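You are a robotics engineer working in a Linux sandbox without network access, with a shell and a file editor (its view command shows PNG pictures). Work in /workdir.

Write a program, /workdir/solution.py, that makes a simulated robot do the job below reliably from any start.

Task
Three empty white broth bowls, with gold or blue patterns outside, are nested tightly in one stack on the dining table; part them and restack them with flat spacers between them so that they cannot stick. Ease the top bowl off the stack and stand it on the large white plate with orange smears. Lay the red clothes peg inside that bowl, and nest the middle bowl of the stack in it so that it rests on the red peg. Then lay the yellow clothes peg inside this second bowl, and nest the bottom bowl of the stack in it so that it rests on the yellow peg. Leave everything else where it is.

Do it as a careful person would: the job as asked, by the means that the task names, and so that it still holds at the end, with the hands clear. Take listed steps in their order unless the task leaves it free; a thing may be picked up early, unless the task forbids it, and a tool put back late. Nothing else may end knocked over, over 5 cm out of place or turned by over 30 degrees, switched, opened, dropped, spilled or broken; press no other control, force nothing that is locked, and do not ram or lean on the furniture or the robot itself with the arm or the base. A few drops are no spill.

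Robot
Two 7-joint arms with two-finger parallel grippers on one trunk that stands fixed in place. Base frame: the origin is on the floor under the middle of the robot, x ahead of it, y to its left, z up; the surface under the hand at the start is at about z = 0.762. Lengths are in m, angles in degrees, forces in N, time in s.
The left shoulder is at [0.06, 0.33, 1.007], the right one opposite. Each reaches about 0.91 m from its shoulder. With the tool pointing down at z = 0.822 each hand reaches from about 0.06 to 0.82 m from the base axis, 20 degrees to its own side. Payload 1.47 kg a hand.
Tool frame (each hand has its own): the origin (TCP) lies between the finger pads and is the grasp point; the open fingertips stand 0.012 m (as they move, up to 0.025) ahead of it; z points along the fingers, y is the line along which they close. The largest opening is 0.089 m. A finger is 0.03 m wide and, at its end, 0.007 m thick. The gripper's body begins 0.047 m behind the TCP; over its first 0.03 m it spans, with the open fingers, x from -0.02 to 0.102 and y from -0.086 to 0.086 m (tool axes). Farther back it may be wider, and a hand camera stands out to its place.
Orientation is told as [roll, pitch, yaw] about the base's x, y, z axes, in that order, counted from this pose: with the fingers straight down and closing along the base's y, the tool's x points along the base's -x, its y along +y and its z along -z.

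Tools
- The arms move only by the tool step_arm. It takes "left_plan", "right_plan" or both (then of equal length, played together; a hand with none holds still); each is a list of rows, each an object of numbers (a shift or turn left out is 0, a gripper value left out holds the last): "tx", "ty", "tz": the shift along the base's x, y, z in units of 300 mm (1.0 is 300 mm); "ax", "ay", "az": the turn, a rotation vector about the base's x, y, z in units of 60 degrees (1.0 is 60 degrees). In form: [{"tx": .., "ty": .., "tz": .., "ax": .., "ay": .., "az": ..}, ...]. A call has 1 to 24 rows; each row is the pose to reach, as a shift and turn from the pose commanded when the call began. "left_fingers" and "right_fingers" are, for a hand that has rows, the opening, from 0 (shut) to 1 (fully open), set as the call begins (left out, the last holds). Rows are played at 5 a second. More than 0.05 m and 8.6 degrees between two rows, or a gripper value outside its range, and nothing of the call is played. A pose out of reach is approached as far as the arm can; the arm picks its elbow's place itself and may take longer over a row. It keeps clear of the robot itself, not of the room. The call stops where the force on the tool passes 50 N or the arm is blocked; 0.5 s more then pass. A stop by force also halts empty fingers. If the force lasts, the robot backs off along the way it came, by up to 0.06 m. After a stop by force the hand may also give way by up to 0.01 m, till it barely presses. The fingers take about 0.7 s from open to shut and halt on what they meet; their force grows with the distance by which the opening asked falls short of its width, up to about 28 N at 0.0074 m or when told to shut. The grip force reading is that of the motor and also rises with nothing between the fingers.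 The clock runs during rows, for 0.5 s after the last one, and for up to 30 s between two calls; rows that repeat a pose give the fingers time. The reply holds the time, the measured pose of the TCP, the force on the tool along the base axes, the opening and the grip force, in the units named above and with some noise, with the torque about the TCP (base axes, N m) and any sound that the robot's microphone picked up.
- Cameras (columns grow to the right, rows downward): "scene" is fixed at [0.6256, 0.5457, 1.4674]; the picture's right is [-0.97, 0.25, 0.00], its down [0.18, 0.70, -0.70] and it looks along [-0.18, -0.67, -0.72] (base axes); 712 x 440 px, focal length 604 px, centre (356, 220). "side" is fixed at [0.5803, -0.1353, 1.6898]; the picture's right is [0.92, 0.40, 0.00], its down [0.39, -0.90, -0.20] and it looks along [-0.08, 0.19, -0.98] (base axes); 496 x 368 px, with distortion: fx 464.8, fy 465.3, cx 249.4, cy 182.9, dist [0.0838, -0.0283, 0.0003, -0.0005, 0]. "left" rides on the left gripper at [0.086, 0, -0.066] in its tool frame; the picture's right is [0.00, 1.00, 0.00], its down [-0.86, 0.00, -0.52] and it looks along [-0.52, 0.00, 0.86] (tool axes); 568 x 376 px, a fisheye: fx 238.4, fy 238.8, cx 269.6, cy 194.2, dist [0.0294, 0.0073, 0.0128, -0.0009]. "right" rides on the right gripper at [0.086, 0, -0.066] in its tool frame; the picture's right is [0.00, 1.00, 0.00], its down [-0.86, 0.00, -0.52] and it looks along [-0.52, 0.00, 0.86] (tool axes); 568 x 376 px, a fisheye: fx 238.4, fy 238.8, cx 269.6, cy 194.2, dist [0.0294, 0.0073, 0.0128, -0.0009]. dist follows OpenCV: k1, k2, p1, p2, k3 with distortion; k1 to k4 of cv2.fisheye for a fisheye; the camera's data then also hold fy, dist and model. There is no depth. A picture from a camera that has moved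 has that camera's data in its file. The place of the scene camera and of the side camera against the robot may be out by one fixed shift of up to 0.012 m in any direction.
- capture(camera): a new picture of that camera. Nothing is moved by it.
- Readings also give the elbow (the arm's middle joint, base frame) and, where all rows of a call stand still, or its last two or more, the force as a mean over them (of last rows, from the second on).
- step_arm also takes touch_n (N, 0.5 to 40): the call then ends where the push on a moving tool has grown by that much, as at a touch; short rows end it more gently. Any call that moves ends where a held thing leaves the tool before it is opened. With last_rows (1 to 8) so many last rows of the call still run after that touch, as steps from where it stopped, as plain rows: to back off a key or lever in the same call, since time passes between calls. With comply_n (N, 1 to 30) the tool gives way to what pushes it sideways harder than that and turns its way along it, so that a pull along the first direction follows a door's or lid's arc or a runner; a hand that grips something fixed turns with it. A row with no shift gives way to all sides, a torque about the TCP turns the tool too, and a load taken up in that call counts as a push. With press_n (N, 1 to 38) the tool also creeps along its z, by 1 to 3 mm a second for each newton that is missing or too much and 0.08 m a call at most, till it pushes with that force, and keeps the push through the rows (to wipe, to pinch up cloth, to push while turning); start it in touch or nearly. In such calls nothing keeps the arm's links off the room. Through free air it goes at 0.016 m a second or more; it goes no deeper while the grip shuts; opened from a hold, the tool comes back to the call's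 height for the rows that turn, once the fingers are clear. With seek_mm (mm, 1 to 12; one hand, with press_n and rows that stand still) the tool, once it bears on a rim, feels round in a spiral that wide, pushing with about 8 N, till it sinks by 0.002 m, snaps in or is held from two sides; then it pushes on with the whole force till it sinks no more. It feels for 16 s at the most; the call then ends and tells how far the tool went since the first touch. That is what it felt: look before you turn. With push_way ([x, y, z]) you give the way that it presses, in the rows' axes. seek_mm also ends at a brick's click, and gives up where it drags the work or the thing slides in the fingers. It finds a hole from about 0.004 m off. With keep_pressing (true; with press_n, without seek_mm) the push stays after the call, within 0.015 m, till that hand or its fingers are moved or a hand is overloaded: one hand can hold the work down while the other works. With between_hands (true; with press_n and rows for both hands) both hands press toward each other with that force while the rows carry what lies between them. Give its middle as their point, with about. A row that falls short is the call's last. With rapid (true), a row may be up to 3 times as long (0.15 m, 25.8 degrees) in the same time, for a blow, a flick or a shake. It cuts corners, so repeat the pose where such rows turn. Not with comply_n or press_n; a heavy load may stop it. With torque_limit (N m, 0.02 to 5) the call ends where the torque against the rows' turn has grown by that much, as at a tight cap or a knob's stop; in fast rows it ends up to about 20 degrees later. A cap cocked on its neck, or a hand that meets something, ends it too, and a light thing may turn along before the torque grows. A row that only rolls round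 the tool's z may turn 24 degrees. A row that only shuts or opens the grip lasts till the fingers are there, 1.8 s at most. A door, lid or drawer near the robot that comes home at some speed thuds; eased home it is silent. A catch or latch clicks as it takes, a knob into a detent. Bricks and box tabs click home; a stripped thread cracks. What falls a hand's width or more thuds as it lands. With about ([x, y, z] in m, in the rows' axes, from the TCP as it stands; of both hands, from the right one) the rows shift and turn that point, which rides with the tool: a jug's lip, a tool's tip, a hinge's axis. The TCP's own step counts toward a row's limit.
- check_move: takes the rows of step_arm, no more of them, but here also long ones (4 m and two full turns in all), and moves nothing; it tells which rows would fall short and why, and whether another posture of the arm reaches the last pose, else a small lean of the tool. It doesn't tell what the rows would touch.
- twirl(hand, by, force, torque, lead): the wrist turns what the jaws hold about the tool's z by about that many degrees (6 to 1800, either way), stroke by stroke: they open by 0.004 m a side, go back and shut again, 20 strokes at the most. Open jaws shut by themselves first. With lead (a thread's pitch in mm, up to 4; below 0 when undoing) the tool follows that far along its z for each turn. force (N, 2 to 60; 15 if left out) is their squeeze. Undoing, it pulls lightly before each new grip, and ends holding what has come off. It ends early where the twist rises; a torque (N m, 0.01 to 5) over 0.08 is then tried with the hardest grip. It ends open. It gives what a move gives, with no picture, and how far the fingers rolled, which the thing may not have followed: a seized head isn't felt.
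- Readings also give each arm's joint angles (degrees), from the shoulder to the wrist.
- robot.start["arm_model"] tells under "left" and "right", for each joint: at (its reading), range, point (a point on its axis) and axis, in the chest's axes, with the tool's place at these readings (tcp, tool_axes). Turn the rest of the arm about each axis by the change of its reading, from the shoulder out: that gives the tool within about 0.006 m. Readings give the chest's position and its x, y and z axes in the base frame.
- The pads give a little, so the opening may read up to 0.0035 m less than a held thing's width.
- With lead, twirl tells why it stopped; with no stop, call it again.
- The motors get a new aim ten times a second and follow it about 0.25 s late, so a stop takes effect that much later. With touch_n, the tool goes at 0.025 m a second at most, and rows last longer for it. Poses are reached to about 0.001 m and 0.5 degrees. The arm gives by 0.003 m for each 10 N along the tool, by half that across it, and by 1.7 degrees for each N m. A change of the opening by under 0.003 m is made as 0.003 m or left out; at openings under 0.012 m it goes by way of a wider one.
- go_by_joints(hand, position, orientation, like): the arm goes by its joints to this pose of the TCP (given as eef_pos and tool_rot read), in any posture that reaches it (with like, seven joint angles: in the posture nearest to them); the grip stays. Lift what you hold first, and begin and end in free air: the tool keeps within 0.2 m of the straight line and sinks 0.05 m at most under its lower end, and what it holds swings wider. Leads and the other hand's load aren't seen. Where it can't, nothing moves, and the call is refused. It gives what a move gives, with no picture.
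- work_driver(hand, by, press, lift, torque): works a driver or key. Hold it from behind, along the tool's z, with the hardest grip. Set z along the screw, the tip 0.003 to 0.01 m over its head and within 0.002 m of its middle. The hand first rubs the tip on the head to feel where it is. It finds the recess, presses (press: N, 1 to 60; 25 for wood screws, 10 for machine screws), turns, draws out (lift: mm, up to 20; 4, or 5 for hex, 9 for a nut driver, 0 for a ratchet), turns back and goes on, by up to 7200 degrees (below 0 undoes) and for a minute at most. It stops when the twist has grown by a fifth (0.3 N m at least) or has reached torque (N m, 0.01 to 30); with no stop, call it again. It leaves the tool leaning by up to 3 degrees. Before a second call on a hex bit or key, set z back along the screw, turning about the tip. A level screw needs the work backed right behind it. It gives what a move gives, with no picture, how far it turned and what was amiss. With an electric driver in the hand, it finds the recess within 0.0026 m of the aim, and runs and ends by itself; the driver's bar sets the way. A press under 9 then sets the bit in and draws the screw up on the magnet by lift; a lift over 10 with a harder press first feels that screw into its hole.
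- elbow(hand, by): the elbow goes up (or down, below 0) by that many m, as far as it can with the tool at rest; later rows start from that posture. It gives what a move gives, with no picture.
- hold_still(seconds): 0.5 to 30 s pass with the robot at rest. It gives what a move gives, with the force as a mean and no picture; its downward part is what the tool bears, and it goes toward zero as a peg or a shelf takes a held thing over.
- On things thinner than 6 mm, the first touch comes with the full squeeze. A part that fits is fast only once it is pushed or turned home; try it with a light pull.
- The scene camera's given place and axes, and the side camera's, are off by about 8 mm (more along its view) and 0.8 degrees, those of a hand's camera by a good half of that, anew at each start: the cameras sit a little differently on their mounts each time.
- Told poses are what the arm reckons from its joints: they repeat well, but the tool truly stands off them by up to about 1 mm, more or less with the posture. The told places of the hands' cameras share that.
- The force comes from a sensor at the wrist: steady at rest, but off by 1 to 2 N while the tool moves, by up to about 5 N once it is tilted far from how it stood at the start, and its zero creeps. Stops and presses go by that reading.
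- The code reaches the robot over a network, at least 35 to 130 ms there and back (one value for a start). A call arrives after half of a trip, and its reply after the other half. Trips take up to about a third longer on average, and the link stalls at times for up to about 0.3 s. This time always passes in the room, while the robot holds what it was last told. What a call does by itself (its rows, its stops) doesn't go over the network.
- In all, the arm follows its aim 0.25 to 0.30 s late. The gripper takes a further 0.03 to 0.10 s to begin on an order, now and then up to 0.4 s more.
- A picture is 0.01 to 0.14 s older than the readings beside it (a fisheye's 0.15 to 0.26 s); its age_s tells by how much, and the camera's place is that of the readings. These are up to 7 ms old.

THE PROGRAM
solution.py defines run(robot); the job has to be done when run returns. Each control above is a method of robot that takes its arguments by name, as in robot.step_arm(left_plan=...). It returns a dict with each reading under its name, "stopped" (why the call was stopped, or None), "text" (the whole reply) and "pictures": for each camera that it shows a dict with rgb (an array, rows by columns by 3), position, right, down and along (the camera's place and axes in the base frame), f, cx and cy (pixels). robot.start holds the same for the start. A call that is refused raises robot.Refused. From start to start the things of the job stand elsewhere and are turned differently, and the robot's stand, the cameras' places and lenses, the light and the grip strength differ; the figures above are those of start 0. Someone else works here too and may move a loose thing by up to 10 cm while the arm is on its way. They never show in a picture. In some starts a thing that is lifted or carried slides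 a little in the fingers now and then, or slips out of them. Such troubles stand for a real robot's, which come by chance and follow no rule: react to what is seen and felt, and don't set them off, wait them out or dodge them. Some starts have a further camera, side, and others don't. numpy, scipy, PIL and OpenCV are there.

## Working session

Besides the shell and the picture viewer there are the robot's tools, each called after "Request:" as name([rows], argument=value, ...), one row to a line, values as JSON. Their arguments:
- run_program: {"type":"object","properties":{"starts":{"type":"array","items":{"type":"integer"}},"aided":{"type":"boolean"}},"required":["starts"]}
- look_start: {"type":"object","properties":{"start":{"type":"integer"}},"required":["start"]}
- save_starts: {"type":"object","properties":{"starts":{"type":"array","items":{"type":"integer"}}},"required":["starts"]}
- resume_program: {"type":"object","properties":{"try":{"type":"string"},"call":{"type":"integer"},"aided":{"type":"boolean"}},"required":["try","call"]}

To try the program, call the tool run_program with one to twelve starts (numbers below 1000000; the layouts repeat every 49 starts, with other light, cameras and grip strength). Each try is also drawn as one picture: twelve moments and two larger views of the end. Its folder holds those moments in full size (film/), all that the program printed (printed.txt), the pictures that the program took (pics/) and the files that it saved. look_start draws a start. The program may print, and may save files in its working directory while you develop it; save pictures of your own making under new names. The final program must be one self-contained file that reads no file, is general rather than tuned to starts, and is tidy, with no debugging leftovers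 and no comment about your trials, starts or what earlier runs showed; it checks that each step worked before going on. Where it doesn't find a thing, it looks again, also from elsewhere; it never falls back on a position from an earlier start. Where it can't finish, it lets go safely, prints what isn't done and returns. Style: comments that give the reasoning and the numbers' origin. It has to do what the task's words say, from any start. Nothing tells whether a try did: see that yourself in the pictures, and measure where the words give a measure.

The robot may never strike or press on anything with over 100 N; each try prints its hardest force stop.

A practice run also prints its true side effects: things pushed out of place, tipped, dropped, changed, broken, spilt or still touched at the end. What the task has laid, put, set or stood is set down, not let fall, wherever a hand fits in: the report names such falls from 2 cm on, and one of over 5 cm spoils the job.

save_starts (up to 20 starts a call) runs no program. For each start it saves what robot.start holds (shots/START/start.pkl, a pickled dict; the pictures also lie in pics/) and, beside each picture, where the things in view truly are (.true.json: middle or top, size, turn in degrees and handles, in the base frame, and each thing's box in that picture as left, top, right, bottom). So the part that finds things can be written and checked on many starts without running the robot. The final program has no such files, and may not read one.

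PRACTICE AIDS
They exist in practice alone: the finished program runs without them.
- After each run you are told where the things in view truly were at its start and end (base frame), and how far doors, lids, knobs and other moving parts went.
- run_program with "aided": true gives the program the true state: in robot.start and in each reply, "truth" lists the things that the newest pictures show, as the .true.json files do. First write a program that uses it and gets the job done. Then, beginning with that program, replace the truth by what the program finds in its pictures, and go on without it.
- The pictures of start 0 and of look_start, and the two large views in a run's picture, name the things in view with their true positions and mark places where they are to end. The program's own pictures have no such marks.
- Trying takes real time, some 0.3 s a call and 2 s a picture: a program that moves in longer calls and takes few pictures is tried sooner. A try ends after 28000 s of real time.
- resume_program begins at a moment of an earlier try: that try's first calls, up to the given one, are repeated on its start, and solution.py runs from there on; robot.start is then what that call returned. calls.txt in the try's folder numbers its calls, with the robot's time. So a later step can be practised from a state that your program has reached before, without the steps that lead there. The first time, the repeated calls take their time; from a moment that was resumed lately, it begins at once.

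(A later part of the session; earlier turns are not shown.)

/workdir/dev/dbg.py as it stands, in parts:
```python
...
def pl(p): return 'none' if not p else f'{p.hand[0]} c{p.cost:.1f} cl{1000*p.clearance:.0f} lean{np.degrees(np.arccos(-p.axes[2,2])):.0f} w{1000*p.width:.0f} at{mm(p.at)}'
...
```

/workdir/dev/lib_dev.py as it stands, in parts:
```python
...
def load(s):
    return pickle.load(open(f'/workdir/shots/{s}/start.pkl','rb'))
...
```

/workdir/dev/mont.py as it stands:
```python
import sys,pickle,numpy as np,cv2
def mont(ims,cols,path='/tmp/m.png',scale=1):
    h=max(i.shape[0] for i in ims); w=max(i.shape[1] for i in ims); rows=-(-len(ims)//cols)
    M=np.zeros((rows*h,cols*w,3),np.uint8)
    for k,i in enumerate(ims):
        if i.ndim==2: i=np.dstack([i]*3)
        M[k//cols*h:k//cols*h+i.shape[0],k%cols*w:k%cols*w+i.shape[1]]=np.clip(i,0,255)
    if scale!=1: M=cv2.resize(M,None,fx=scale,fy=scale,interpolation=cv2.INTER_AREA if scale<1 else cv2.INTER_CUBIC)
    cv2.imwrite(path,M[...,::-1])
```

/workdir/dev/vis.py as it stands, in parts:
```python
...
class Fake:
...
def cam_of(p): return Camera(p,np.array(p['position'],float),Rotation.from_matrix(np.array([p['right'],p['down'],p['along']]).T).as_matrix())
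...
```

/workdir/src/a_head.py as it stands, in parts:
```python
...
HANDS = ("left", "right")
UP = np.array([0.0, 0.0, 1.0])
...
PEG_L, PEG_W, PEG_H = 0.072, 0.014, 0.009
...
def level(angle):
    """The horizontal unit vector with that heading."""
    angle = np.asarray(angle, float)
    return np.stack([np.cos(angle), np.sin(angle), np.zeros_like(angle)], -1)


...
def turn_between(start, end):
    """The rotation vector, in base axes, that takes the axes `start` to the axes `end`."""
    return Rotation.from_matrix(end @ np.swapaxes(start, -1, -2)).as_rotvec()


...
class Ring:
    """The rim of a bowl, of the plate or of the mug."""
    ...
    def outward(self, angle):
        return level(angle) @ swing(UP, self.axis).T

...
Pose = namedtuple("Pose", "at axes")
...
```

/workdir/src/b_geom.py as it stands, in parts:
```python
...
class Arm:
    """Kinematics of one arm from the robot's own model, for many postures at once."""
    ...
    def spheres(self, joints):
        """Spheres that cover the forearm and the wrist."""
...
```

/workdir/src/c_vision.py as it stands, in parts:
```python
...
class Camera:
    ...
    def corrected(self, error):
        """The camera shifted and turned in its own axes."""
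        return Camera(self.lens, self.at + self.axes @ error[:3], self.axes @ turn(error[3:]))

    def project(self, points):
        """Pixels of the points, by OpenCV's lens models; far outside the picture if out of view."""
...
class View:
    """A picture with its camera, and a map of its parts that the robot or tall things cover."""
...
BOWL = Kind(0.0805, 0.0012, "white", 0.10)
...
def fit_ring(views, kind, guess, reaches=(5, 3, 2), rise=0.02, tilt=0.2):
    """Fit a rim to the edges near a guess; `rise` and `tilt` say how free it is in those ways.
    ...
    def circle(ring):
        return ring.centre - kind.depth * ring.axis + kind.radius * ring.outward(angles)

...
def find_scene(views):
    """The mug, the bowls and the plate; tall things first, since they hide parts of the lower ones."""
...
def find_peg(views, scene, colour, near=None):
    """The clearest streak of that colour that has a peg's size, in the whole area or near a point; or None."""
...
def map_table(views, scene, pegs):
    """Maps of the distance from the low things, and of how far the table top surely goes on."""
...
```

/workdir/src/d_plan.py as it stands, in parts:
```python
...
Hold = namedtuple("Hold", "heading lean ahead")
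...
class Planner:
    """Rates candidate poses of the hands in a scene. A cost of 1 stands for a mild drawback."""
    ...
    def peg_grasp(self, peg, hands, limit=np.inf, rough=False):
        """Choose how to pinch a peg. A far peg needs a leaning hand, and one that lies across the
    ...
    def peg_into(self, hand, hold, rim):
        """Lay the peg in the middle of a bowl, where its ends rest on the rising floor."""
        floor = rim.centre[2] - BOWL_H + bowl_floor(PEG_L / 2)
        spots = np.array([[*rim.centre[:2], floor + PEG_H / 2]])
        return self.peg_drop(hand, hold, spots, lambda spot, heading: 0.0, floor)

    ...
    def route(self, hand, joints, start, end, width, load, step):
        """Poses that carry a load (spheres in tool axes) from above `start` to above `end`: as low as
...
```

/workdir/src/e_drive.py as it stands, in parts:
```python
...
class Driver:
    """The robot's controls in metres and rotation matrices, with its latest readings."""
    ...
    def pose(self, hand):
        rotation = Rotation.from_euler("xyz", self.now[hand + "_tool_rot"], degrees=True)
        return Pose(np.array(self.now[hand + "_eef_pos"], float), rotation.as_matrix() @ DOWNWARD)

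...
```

```bash
cd /workdir && ls runs | tail -20; cut -c1-230 runs/013_start3/log.txt
```

```text
009_start10
009_start20
009_start39
009_start5
010_start49
011_start49
012_start1
012_start2
012_start22
012_start25
012_start27
012_start3
012_start32
012_start38
012_start39
012_start4
012_start46
012_start5
013_start1
013_start3
  28 SCENE #0+6 e[-0.4,0.1,-1.6]t0.4/0 plate e[0.5,0.9,0.5]t0.0/0 mug [700,225] 279 | B[540,-120,821]t0 B[540,-120,810]t0 B[540,-120,798]t0 P[721,91,766]h141t0 P[434,53,766]h81t0 L[560,105,771] M[703,207,815]
       red e[-1.0,1.4,0.5] -1 [0.864 0.071 0.017]
       yellow e[0.5,-0.2,0.5] -1 [0.942 0.071 0.018]
  28 MOVE BOWL step 0
       plan r c1.0 cl24 lean20 w27 at[540,-201,871] -90.0 (np.int64(1), 0.009)
  47   fit #6 e[-1.3,1.0,-0.5]t0.7/0 s0.66 v0.89
  51   fit #7 e[-1.2,0.5,-0.5]t0.9/0 s0.69 v0.87
  58   taken w 0.0078 F [-0.1 -0.1 -2.6]
  59   fit #8 e[-1.1,-3.0,1.0]t1.2/0 s0.64 v0.74
  59   fit #8 e[-2.0,2.8,-0.3]t0.8/0 s0.74 v0.82
       to r c0.0 cl21 lean20 w27 at[562,21,854]
  65   carried z 0.9506 w 0.0081 B[562,103,899]t1 B[540,-119,810]t0 B[540,-119,798]t0 P[721,91,766]h141t0 P[434,53,766]h81t0 L[560,105,771] M[703,207,815]
  66   fit #9 e[-1.2,3.7,-0.6]t0.4/1 s0.86 v0.82
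  68   fit #10 e[0.0,1.0,0.2]t0.1/0 s1.00 v1.30
  73   fit #11 e[-1.3,0.3,-0.6]t0.4/1 s0.91 v0.78
  78   touch -0.8 F [-0.1  0.2 -1.5] w 0.0078
 110 SCENE #12+6 e[-0.7,0.0,-1.9]t0.4/0 e[0.2,1.6,-0.9]t0.5/0 plate e[0.4,0.9,0.5]t0.0/0 mug [700,225] 279 | B[560,106,802]t0 B[540,-119,810]t0 B[540,-119,798]t0 P[721,91,766]h141t0 P[434,53,766]h81t0 L[560,105,771] M[703,207,815]
       red e[-0.8,1.4,0.5] -1 [0.888 0.07  0.017]
       yellow e[0.6,-0.7,0.5] -1 [0.91  0.072 0.018]
 110 MOVE PEG step 1
       pinch l c0.9 cl15 lean8 w40 at[729,86,789] [-0.014 -7.5    8.     3.142  0.011  1.   ]
 135   touch 0.5 F [-0.7  0.   0.6] w 0.04
 138   taken w 0.0141 B[560,106,802]t0 B[540,-119,810]t0 B[540,-119,798]t0 P[723,92,767]h133t0 P[434,53,766]h81t0 L[560,105,771] M[703,207,815]
       to l c0.1 cl16 lean8 w24 at[568,99,805]
 142   carried z 0.884 w 0.0141 B[560,106,802]t0 B[540,-119,810]t0 B[540,-119,798]t0 P[562,106,861]h132t1 P[434,53,766]h81t0 L[560,105,771] M[703,207,815]
 144   fit #19 e[-0.6,0.7,-1.0]t0.2/0 s0.91 v1.66
 150   touch 5.2 F [-0.8  0.2  0.2] w 0.0141
 178 SCENE #20+6 e[-0.6,0.2,-1.7]t0.3/0 e[0.4,1.6,-0.7]t0.5/0 plate e[0.5,0.9,0.5]t0.0/0 mug [701,225] 279 | B[560,106,802]t0 B[540,-119,810]t0 B[540,-119,798]t0 P[563,105,784]h132t4 P[434,53,766]h81t0 L[560,105,771] M[703,207,815
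       red e[-0.7,2.2,-1.6] -1 [0.784 0.07  0.016]
       yellow e[0.5,-1.2,0.5] -0 [0.909 0.071 0.018]
 178 MOVE BOWL step 2
       plan r c1.0 cl24 lean20 w27 at[539,-200,860] -90.0 (np.int64(1), 0.009)
 196   fit #26 e[-1.6,1.2,-1.0]t0.7/0 s0.82 v0.89
 201   fit #27 e[-1.6,0.5,-0.4]t0.8/0 s0.82 v0.87
 207   taken w 0.0078 F [-0.1  0.  -2.7]
 208   fit #28 e[-0.8,-3.7,0.9]t1.1/1 s0.79 v0.74
 208   fit #28 e[-1.9,2.7,-1.0]t0.5/1 s0.78 v0.82
       to r c0.0 cl24 lean19 w27 at[562,30,875]
 215   carried z 0.9405 w 0.0078 B[560,106,802]t0 B[561,111,888]t1 B[538,-118,798]t0 P[563,105,784]h132t4 P[434,53,766]h81t0 L[560,105,771] M[703,207,815]
 216   fit #29 e[-0.9,0.1,0.5]t0.7/1 s0.87 v0.78
 217   fit #30 e[-0.1,1.3,0.2]t0.4/0 s0.84 v0.99
 221   fit #31 e[-0.9,0.3,-0.6]t0.4/1 s0.90 v0.79
 226   touch -0.6 F [ 0.3 -0.1 -1.4] w 0.0078
 257 SCENE #32+6 e[-0.4,0.2,-1.0]t0.3/0 e[-0.5,0.9,-1.5]t0.2/0 plate e[0.4,1.0,0.5]t0.0/0 mug [700,225] 279 | B[560,106,802]t0 B[562,107,825]t0 B[538,-118,798]t0 P[561,107,784]h131t0 P[434,53,766]h81t0 L[560,105,771] M[703,207,815
       yellow e[0.4,-0.3,0.5] -0 [0.948 0.071 0.018]
 257 MOVE PEG step 3
       pinch l c0.4 cl17 lean8 w36 at[432,36,789] [-0.014  0.    -8.     3.142  0.011  1.   ]
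 281   touch 0.4 F [-0.4  0.4  0.8] w 0.0359
 284   taken w 0.0141 B[560,106,802]t0 B[562,107,825]t0 B[538,-118,798]t0 P[561,107,784]h131t0 P[434,53,767]h81t0 L[560,105,771] M[703,207,815]
       to l c0.6 cl18 lean2 w24 at[559,93,831]
 288   carried z 0.9084 w 0.0141 B[560,106,802]t0 B[562,107,825]t0 B[538,-118,798]t0 P[561,107,784]h131t0 P[561,107,881]h81t8 L[560,105,771] M[703,207,815]
 290   fit #39 e[-1.7,0.1,-2.0]t0.2/0 s0.89 v1.68
 296   touch 5.4 F [-0.4 -0.5  0.5] w 0.0141
 324 SCENE #40+6 e[-0.4,-0.1,-1.0]t0.4/0 e[0.2,0.7,-1.2]t2.8/3 plate e[0.2,0.8,0.5]t0.0/0 mug [701,225] 279 | B[560,106,802]t0 B[562,108,825]t3 B[538,-118,798]t0 P[561,106,784]h131t2 P[562,107,806]h81t6 L[560,105,771] M[703,207,81
       yellow e[0.5,-0.7,-1.1] -1 [0.637 0.07  0.016]
 324 MOVE BOWL step 4
       plan r c1.0 cl24 lean20 w27 at[538,-198,843] -90.0 (np.int64(1), 0.015)
 343   fit #46 e[40.5,60.1,0.3]t1.2/0 s0.21 v0.89
 343 TROUBLE the bowl is no longer where it was seen | B[560,106,802]t0 B[562,108,825]t3 B[497,-184,798]t0 P[561,106,784]h131t2 P[562,107,806]h81t6 L[560,105,771] M[703,207,815]
 369 SCENE #47+6 e[0.1,0.5,-0.3]t0.4/0 e[0.2,0.8,-1.5]t2.9/3 plate e[0.1,0.9,0.5]t0.0/0 mug [700,225] 279 | B[560,106,802]t0 B[562,108,825]t3 B[497,-184,798]t0 P[561,106,784]h131t2 P[562,107,806]h81t6 L[560,105,771] M[703,207,815]
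       yellow e[0.7,-0.7,-1.4] -1 [0.652 0.07  0.016]
 369 MOVE BOWL step 4
       plan r c0.9 cl24 lean20 w27 at[497,-263,844] -90.0 (np.int64(1), 0.015)
 387   fit #53 e[-1.0,1.5,0.4]t0.7/0 s0.94 v0.89
 392   fit #54 e[-1.1,1.3,0.8]t0.7/0 s0.88 v0.84
 398   taken w 0.0067 F [-0.2 -0.2 -2.4]
 399   fit #55 e[-0.0,-4.5,1.1]t2.8/2 s0.76 v0.72
 399   fit #55 e[-1.5,1.9,-0.7]t2.1/2 s0.86 v0.77
       to r c0.0 cl24 lean18 w27 at[569,30,894]
 407   carried z 0.9659 w 0.0059 B[560,106,802]t0 B[562,108,825]t3 B[565,108,917]t3 P[561,106,784]h131t2 P[562,107,806]h81t6 L[560,105,771] M[703,207,815]
 408   fit #56 e[-0.5,0.8,0.4]t1.9/3 s0.91 v0.73
 409   fit #57 e[-0.2,0.8,-1.5]t2.9/3 s0.93 v1.03
 414   fit #58 e[-1.4,0.1,0.1]t0.4/1 s0.91 v0.73
 418   touch -0.4 F [-0.3  0.1 -1.8] w 0.0056
 448 SCENE #59+6 e[0.1,1.3,-2.0]t0.6/0 plate e[0.4,0.9,0.5]t0.0/0 mug [701,225] 279 | B[560,106,802]t0 B[562,108,825]t3 B[564,110,847]t0 P[561,106,784]h131t2 P[563,109,806]h81t0 L[560,105,771] M[703,207,815]
 448 END 614s real B[560,106,802]t0 B[562,108,825]t3 B[564,110,847]t0 P[561,106,784]h131t2 P[563,109,806]h81t0 L[560,105,771] M[703,207,815]
```

```bash
cd /workdir && ls runs/013_start3/pics | head -30; ls runs/013_start3; cat > dev/shots.py <<'EOF'
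import sys,pickle,glob,os; sys.path.insert(0,'/workdir/dev')
from vis import *
def load_run(folder):
    D=pickle.load(open(folder+'/shots.pkl','rb'))
    files=sorted(f for f in glob.glob(folder+'/pics/*.png') if not os.path.basename(f).startswith('000_'))
    d=Driver(Fake(D['start']))
    def view(n):
        v=D['views'][n]; d.now=v['now']
        rgb=cv2.imread(files[n])[...,::-1]
        w=View(rgb,cam_of(v['pic']).corrected(D['errors'][v['hand']]),d.spheres()); w.raw=rgb; w.hand=v['hand']; w.truth=v['now'].get('truth'); w.pose=d.pose(v['hand']); w.now=v['now']
        return w
    return D,view,len(files)
def draw(im,view,ring,kind=BOWL,col=(255,0,0),s=1,n=90):
    a=np.linspace(0,2*np.pi,n,endpoint=False)
    P=view.camera.project(ring.centre-kind.depth*ring.axis+kind.radius*ring.outward(a))
    for p in P:
        if np.abs(p).max()<2000: cv2.circle(im,tuple(np.rint(((p+0.5)*s-0.5)*16).astype(int)),16,col,-1,cv2.LINE_AA,4)
def big(view,s=2):
    return np.ascontiguousarray(cv2.resize(view.raw,None,fx=s,fy=s,interpolation=cv2.INTER_CUBIC))
EOF
cat > /tmp/a.py <<'EOF'
import sys; sys.path.insert(0,'/workdir/dev')
from shots import *
D,view,n=load_run('runs/013_start3'); print(n,len(D['views']))
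ims=[]
for k in (6,7,8,9):
    v=view(k); im=big(v,1.5)
    B=[t for t in v.truth if t['name']=='broth bowl'][0]
    r=Ring(np.array(B['centre'])+0.0365*UP)
    draw(im,v,r,s=1.5,n=45); ims.append(im)
mont(ims,2)
EOF
python /tmp/a.py
```

```text
000_left.json
000_left.png
000_right.json
000_right.png
000_scene.json
000_scene.png
000_side.json
000_side.png
006_left.json
006_left.png
010_left.json
010_left.png
014_left.json
014_left.png
017_right.json
017_right.png
021_right.json
021_right.png
024_right.json
024_right.png
031_right.json
031_right.png
036_right.json
036_right.png
043_right.json
043_right.png
048_right.json
048_right.png
050_left.json
050_left.png
calls.txt
film
film.png
log.txt
pics
printed.txt
shots.pkl
solution.py
65 65
```

View /tmp/m.png

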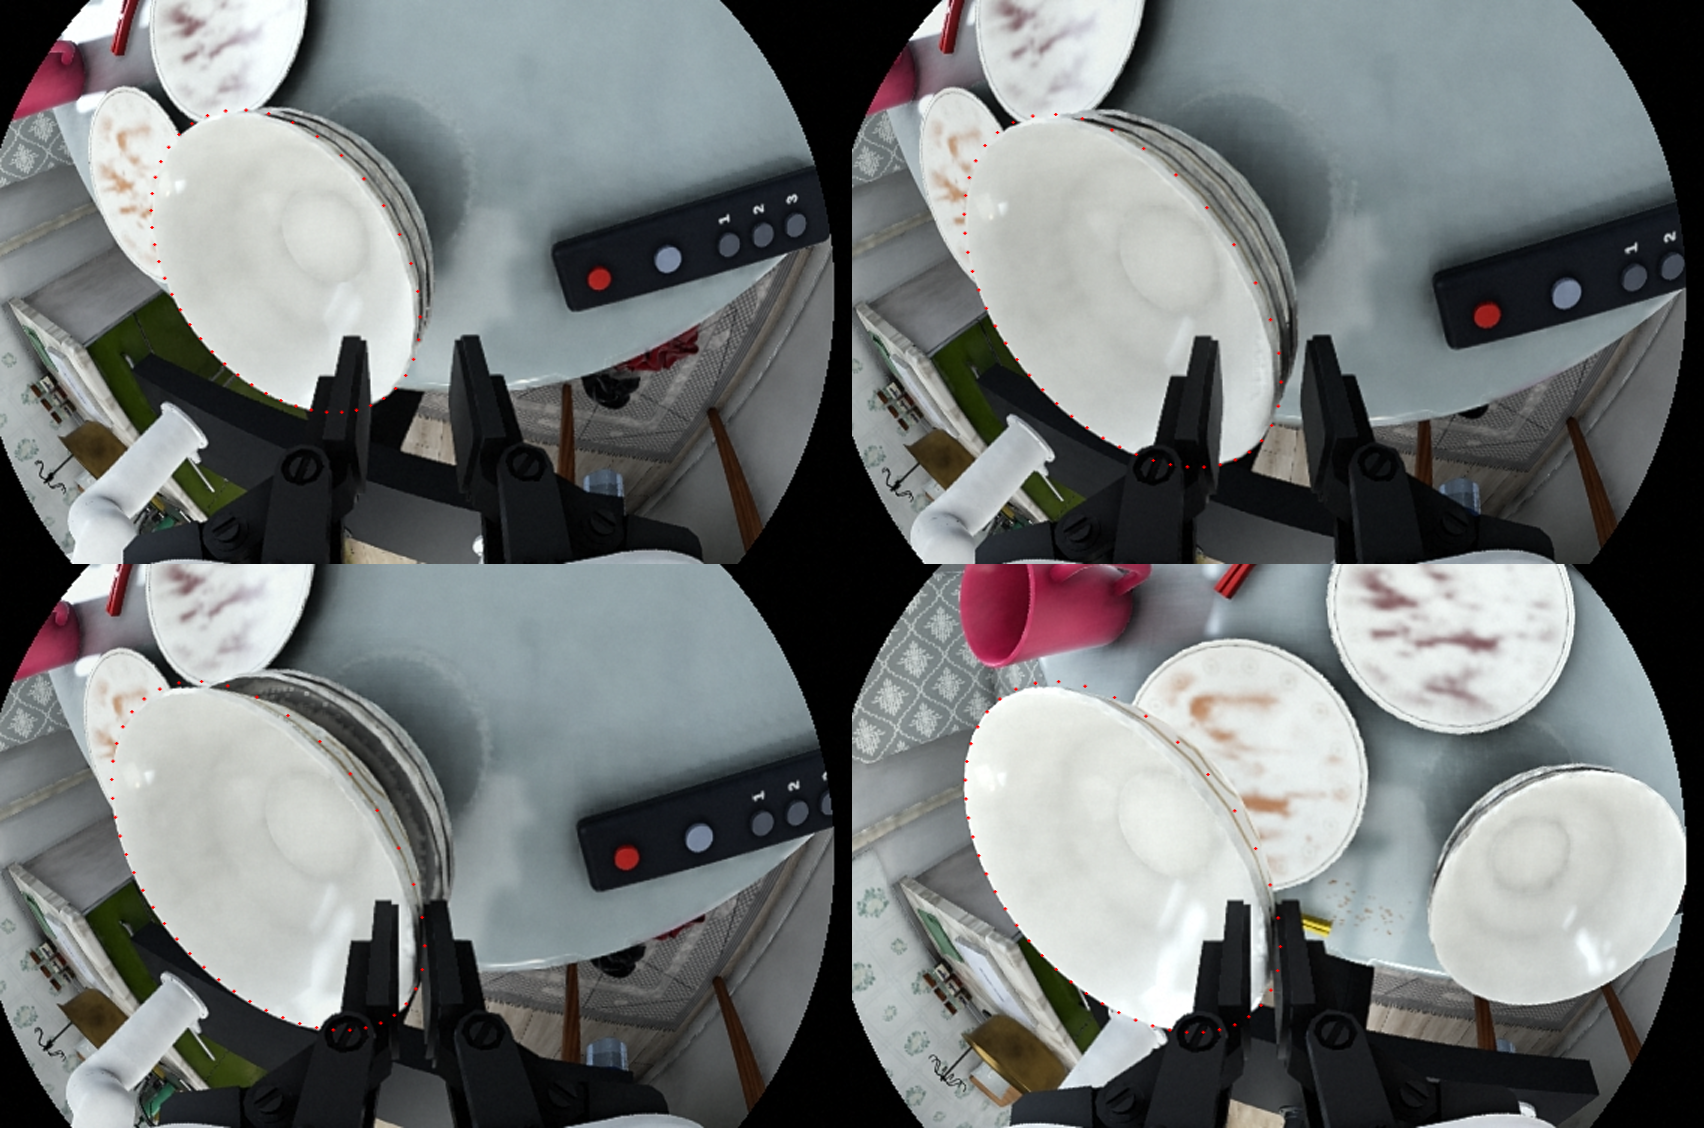

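```bash
cd /workdir && cut -c1-200 runs/013_start1/log.txt | tail -42
```

```text
Traceback (most recent call last):
  File "solution.py", line 1681, in run
    try: _run(robot)
         ~~~~^^^^^^^
  File "solution.py", line 1606, in run
    if not job.advance():
           ~~~~~~~~~~~^^
  File "solution.py", line 1328, in advance
    action()
    ~~~~~~^^
  File "solution.py", line 1357, in <lambda>
    return lambda: self.move_peg(scene, peg, top)
                   ~~~~~~~~~~~~~^^^^^^^^^^^^^^^^^
  File "solution.py", line 1640, in g
    t=time.process_time(); r=f(*a,**k); G['dt']=time.process_time()-t
                             ~^^^^^^^^
  File "solution.py", line 1553, in move_peg
    self.lay_peg(scene, lay, load, bowl)
    ~~~~~~~~~~~~^^^^^^^^^^^^^^^^^^^^^^^^
  File "solution.py", line 1587, in lay_peg
    self.carry(hand, scene, plan, load, 0.025)
    ~~~~~~~~~~^^^^^^^^^^^^^^^^^^^^^^^^^^^^^^^^
  File "solution.py", line 1640, in g
    t=time.process_time(); r=f(*a,**k); G['dt']=time.process_time()-t
                             ~^^^^^^^^
  File "solution.py", line 1519, in carry
    driver.play(hand, poses)
    ~~~~~~~~~~~^^^^^^^^^^^^^
  File "solution.py", line 1640, in g
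    t=time.process_time(); r=f(*a,**k); G['dt']=time.process_time()-t
                             ~^^^^^^^^
  File "solution.py", line 1156, in play
    self.now = self.robot.step_arm(**{hand + "_plan": self.rows(hand, poses[first:first + 24])}, **options)
               ~~~~~~~~~~~~~~~~~~~^^^^^^^^^^^^^^^^^^^^^^^^^^^^^^^^^^^^^^^^^^^^^^^^^^^^^^^^^^^^^^^^^^^^^^^^^
Refused: row 7 steps farther than a row can; nothing moved

 417 END 508s real B[612,105,802]t0 B[614,103,825]t2 B[590,-119,798]t0 P[612,107,784]h172t1 P[480,11,885]h0t0 L[610,105,771] M[753,207,815]
```

```bash
cd /workdir && cut -c1-190 runs/013_start1/log.txt | head -75 | grep -v "fit #"
```

```text
  28 SCENE #0+6 e[1.2,-0.3,-1.6]t0.5/0 plate e[1.6,0.3,0.5]t0.0/0 mug [751,224] 279 | B[590,-120,821]t0 B[590,-120,810]t0 B[590,-120,798]t0 P[880,259,766]h92t0 P[480,10,766]h0t0 L[610,105,77
       red e[1.4,-1.0,0.5] 1 [0.901 0.068 0.016]
       yellow e[-0.5,0.3,0.5] -0 [0.731 0.073 0.016]
  28 MOVE BOWL step 0
       plan r c1.1 cl24 lean20 w27 at[591,-202,871] -90.0 (np.int64(1), 0.009)
  58   taken w 0.0077 F [-0.5  0.2 -2.9]
       to r c0.0 cl23 lean20 w27 at[612,23,856]
  66   carried z 0.9502 w 0.0079 B[613,105,898]t1 B[590,-120,810]t0 B[590,-120,798]t0 P[880,259,766]h92t0 P[480,10,766]h0t0 L[610,105,771] M[753,207,815]
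  78   touch -1.9 F [ 0.2  0.1 -1.8] w 0.0077
 109 SCENE #12+6 e[1.2,-0.0,-1.5]t0.4/0 e[1.1,1.0,0.1]t0.3/0 plate e[1.7,0.3,0.5]t0.0/0 mug [751,224] 279 | B[612,105,802]t0 B[590,-120,810]t0 B[590,-120,798]t0 P[880,259,766]h92t0 P[480,10,
       red e[1.4,-1.6,0.5] 1 [0.877 0.07  0.016]
       yellow e[-0.5,0.3,0.5] -0 [0.744 0.073 0.016]
 109 MOVE PEG step 1
       pinch l c4.7 cl15 lean56 w48 at[873,280,788] [1.400e-02 3.750e+01 5.600e+01 3.142e+00 6.000e-03 0.000e+00]
 134   touch 0.2 F [-0.3  0.3  0.7] w 0.0475
 137   taken w 0.0141 B[612,105,802]t0 B[590,-120,810]t0 B[590,-120,798]t0 P[890,261,767]h131t2 P[480,10,766]h0t0 L[610,105,771] M[753,207,815]
       to l c0.9 cl17 lean56 w24 at[831,336,788]
 141   carried z 0.8087 w 0.0141 B[612,105,802]t0 B[590,-120,810]t0 B[590,-120,798]t0 P[855,331,783]h171t2 P[480,10,766]h0t0 L[610,105,771] M[753,207,815]
 145   touch 3.4 F [-0.1  0.5  0.6] w 0.0141
 174 SCENE #18+6 e[1.2,0.0,-1.5]t0.4/0 e[1.1,1.0,0.2]t0.3/0 plate e[1.7,0.3,0.5]t0.0/0 mug [751,224] 279 | B[612,105,802]t0 B[590,-120,810]t0 B[590,-120,798]t0 P[856,333,766]h170t0 P[480,10,
       red e[2.2,-0.9,0.5] 2 [0.767 0.071 0.017]
       yellow e[-0.0,0.3,0.5] -0 [0.724 0.072 0.016]
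 174 MOVE PEG step 1
       pinch l c0.3 cl24 lean28 w36 at[855,333,791] [-0.000e+00  0.000e+00  2.800e+01  3.142e+00  1.100e-02  1.000e+00]
 200   touch 0.5 F [0.1 0.2 0. ] w 0.0356
 202   taken w 0.0141 B[612,105,802]t0 B[590,-120,810]t0 B[590,-120,798]t0 P[856,333,767]h170t0 P[480,10,766]h0t0 L[610,105,771] M[753,207,815]
       to l c0.8 cl16 lean22 w24 at[612,106,811]
 210   carried z 0.9076 w 0.0141 B[612,105,802]t0 B[590,-120,810]t0 B[590,-120,798]t0 P[609,107,881]h171t6 P[480,10,766]h0t0 L[610,105,771] M[753,207,815]
 219   touch -0.2 F [-0.5 -0.1  0.2] w 0.0141
 249 SCENE #26+6 e[1.2,-0.1,-1.6]t0.4/0 e[1.4,1.0,0.2]t0.4/0 plate e[1.7,0.3,0.5]t0.0/0 mug [751,224] 279 | B[612,105,802]t0 B[590,-120,810]t0 B[590,-120,798]t0 P[609,108,784]h171t4 P[480,10
       red e[2.7,-0.9,-0.7] 1 [0.741 0.07  0.016]
       yellow e[0.0,0.1,0.5] -1 [0.706 0.072 0.017]
 249 MOVE BOWL step 2
       plan r c1.1 cl24 lean20 w27 at[591,-202,860] -90.0 (np.int64(1), 0.009)
 277   taken w 0.0077 F [ 0.1  0.3 -2.5]
       to r c0.0 cl24 lean19 w27 at[614,25,877]
 285   carried z 0.9402 w 0.0077 B[612,105,802]t0 B[614,106,889]t1 B[590,-119,798]t0 P[609,108,784]h171t4 P[480,10,766]h0t0 L[610,105,771] M[753,207,815]
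 296   touch -0.3 F [-0.3  0.  -2.6] w 0.0077
 326 SCENE #38+6 e[1.2,-0.0,-0.7]t0.3/0 e[0.7,0.9,-1.3]t1.8/2 plate e[1.8,0.4,0.5]t0.0/0 mug [751,224] 279 | B[612,105,802]t0 B[614,103,825]t2 B[590,-119,798]t0 P[612,107,784]h172t1 P[480,10
       yellow e[0.0,0.4,0.5] -0 [0.738 0.072 0.016]
 326 MOVE PEG step 3
       pinch r c0.0 cl24 lean8 w36 at[477,10,789] [-0.     0.    -8.     0.     0.011  1.   ]
 350   touch -0.7 F [-0.3  0.   0.9] w 0.0356
 353   taken w 0.0141 B[612,105,802]t0 B[614,103,825]t2 B[590,-119,798]t0 P[612,107,784]h172t1 P[480,11,767]h0t0 L[610,105,771] M[753,207,815]
       to r c2.0 cl12 lean8 w24 at[614,100,827]
 353 TROUBLE there is no clear way for the load | B[612,105,802]t0 B[614,103,825]t2 B[590,-119,798]t0 P[612,107,784]h172t1 P[480,11,767]h0t0 L[610,105,771] M[753,207,815]
       to r c0.0 cl24 lean8 w36 at[477,10,789]
 356   carried z 0.8071 w 0.0141 B[612,105,802]t0 B[614,103,825]t2 B[590,-119,798]t0 P[612,107,784]h172t1 P[480,11,784]h0t0 L[610,105,771] M[753,207,815]
 359   touch 0.2 F [-0.2  0.1  0.8] w 0.0141
 389 SCENE #44+6 e[1.1,-0.1,-0.8]t0.4/0 e[0.6,0.8,-1.3]t1.7/2 plate e[1.7,0.3,0.5]t0.0/0 mug [751,224] 279 | B[612,105,802]t0 B[614,103,825]t2 B[590,-119,798]t0 P[612,107,784]h172t1 P[481,12
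       yellow e[-1.0,0.0,0.5] -0 [0.702 0.072 0.016]
 389 MOVE PEG step 3
       pinch r c0.0 cl24 lean4 w36 at[478,12,788] [-0.     0.    -4.     0.     0.011  1.   ]
 413   touch -0.6 F [-0.1  0.4  0.2] w 0.0356
 415   taken w 0.0141 B[612,105,802]t0 B[614,103,825]t2 B[590,-119,798]t0 P[612,107,784]h172t1 P[481,12,767]h0t0 L[610,105,771] M[753,207,815]
       to r c2.8 cl20 lean8 w24 at[614,100,835]
Traceback (most recent call last):
  File "solution.py", line 1681, in run
    try: _run(robot)
         ~~~~^^^^^^^
  File "solution.py", line 1606, in run
```

```bash
cd /workdir && cat >> dev/shots.py <<'EOF'
def scene_of(view,first,count=6,pegs=('red','yellow')):
    views=[view(k) for k in range(first,first+count)]
    sc=find_scene(views); P={c:find_peg(views,sc,c) for c in pegs}
    sc.low,sc.bare=map_table(views,sc,[p for p in P.values() if p])
    return views,sc,P
EOF
cat > /tmp/a.py <<'EOF'
import sys; sys.path.insert(0,'/workdir/dev')
from shots import *
D,view,n=load_run('runs/013_start1')
t=time.time(); views,sc,P=scene_of(view,38,pegs=('yellow',)); print(time.time()-t)
arms={h:Arm(D['start'],h) for h in HANDS}; pl=Planner(arms,sc)
bowl=max(sc.bowls,key=lambda r:r.centre[2]); peg=P['yellow']
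for h in HANDS:
    t=time.time()
    l0=pl.peg_into(h,Hold(0,0.2,0),bowl); print(h,'lay0',l0.cost,l0.clearance)
    g=pl.peg_grasp(peg,[h]); l=pl.peg_into(h,g.hold,bowl); print(g.cost,g.dbg,l.cost,l.clearance,np.degrees(turn_between(g.axes,l.axes)),time.time()-t)
    line = g.point + (np.linspace(-0.5, 0.5, 7) * PEG_L - g.hold.ahead)[:, None] * level(g.hold.heading)
    load = (line - g.at) @ g.axes, np.full(len(line), 0.008)
    r=pl.route(h,g.joints,Pose(g.at,g.axes),Pose(l.at,l.axes),PEG_W,load,0.025)
    print('route',r and r[0].at,np.degrees(g.joints),np.degrees(l.joints))
    print(np.degrees(arms[h].low),np.degrees(arms[h].high))
EOF
python /tmp/a.py
```

```text
7.862114906311035
left lay0 0.5515705305283279 0.014681644159311658
0.035609341731202726 (np.float64(-3.469446951953614e-18), np.float64(7.499999999999999), np.float64(0.0), np.float64(0.0), np.float64(0.011), np.True_) 0.4549347919360682 0.014732137494637011 [ 0.  0. 20.] 0.3870675563812256
route [0.48 0.01 0.9 ] [  37.27   10.13   -0.01   99.57    0.     70.3  -135.53] [  22.27   25.19   -0.     78.54    0.     76.28 -130.52]
[-175. -116. -175.   -3. -175.  -95. -175.] [175. 118. 175. 181. 175. 178. 175.]
right lay0 0.5515705305283279 0.014681644159311658
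0.02800585167281116 (np.float64(-3.469446951953614e-18), np.float64(0.0), np.float64(-8.0), np.float64(0.0), np.float64(0.011), np.True_) 1.9831287917317573 0.011805262752974142 [ 0.  0. 80.] 0.3857536315917969
route None [  44.14    7.46   -3.06  104.63   -5.54   62.01 -136.23] [ 35.06  49.93   2.22  39.94   3.79  84.32 136.52]
[-175. -116. -175.   -3. -175.  -95. -175.] [175. 118. 175. 181. 175. 178. 175.]
```

```bash
cd /workdir && cat > /tmp/a.py <<'EOF'
import sys; sys.path.insert(0,'/workdir/dev')
from shots import *
D,view,n=load_run('runs/013_start3')
ims=[]
for k in (7,9):
    v=view(k); s=3; im=big(v,s)
    B=[t for t in v.truth if t['name']=='broth bowl'][0]
    r=Ring(np.array(B['centre'])+0.0365*UP)
    f,sup,_=fit_ring([v],BOWL,r,(8,5,3,2)); print(1000*(f.centre-r.centre),np.degrees(f.axis),sup,B)
    draw(im,v,f,s=s,n=180,col=(0,160,0))
    draw(im,v,r,s=s,n=90); ims.append(im[190:1000,170:1000])
mont(ims,2)
EOF
python /tmp/a.py
```

```text
[-0.8   0.16 -0.49] [ 0.7  -0.63 57.29] 0.6983324442154322 {'name': 'broth bowl', 'centre': [0.54, -0.12, 0.821], 'size': [0.16, 0.152, 0.073], 'yaw': -90.0, 'tilt': 0, 'foot_top_z': [0.784, 0.857]}
[-1.31  0.94  0.25] [-0.67 -0.   57.29] 0.8571428571428571 {'name': 'broth bowl', 'centre': [0.562, 0.102, 0.899], 'size': [0.16, 0.152, 0.073], 'yaw': -89.0, 'tilt': 1, 'foot_top_z': [0.861, 0.938]}
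```

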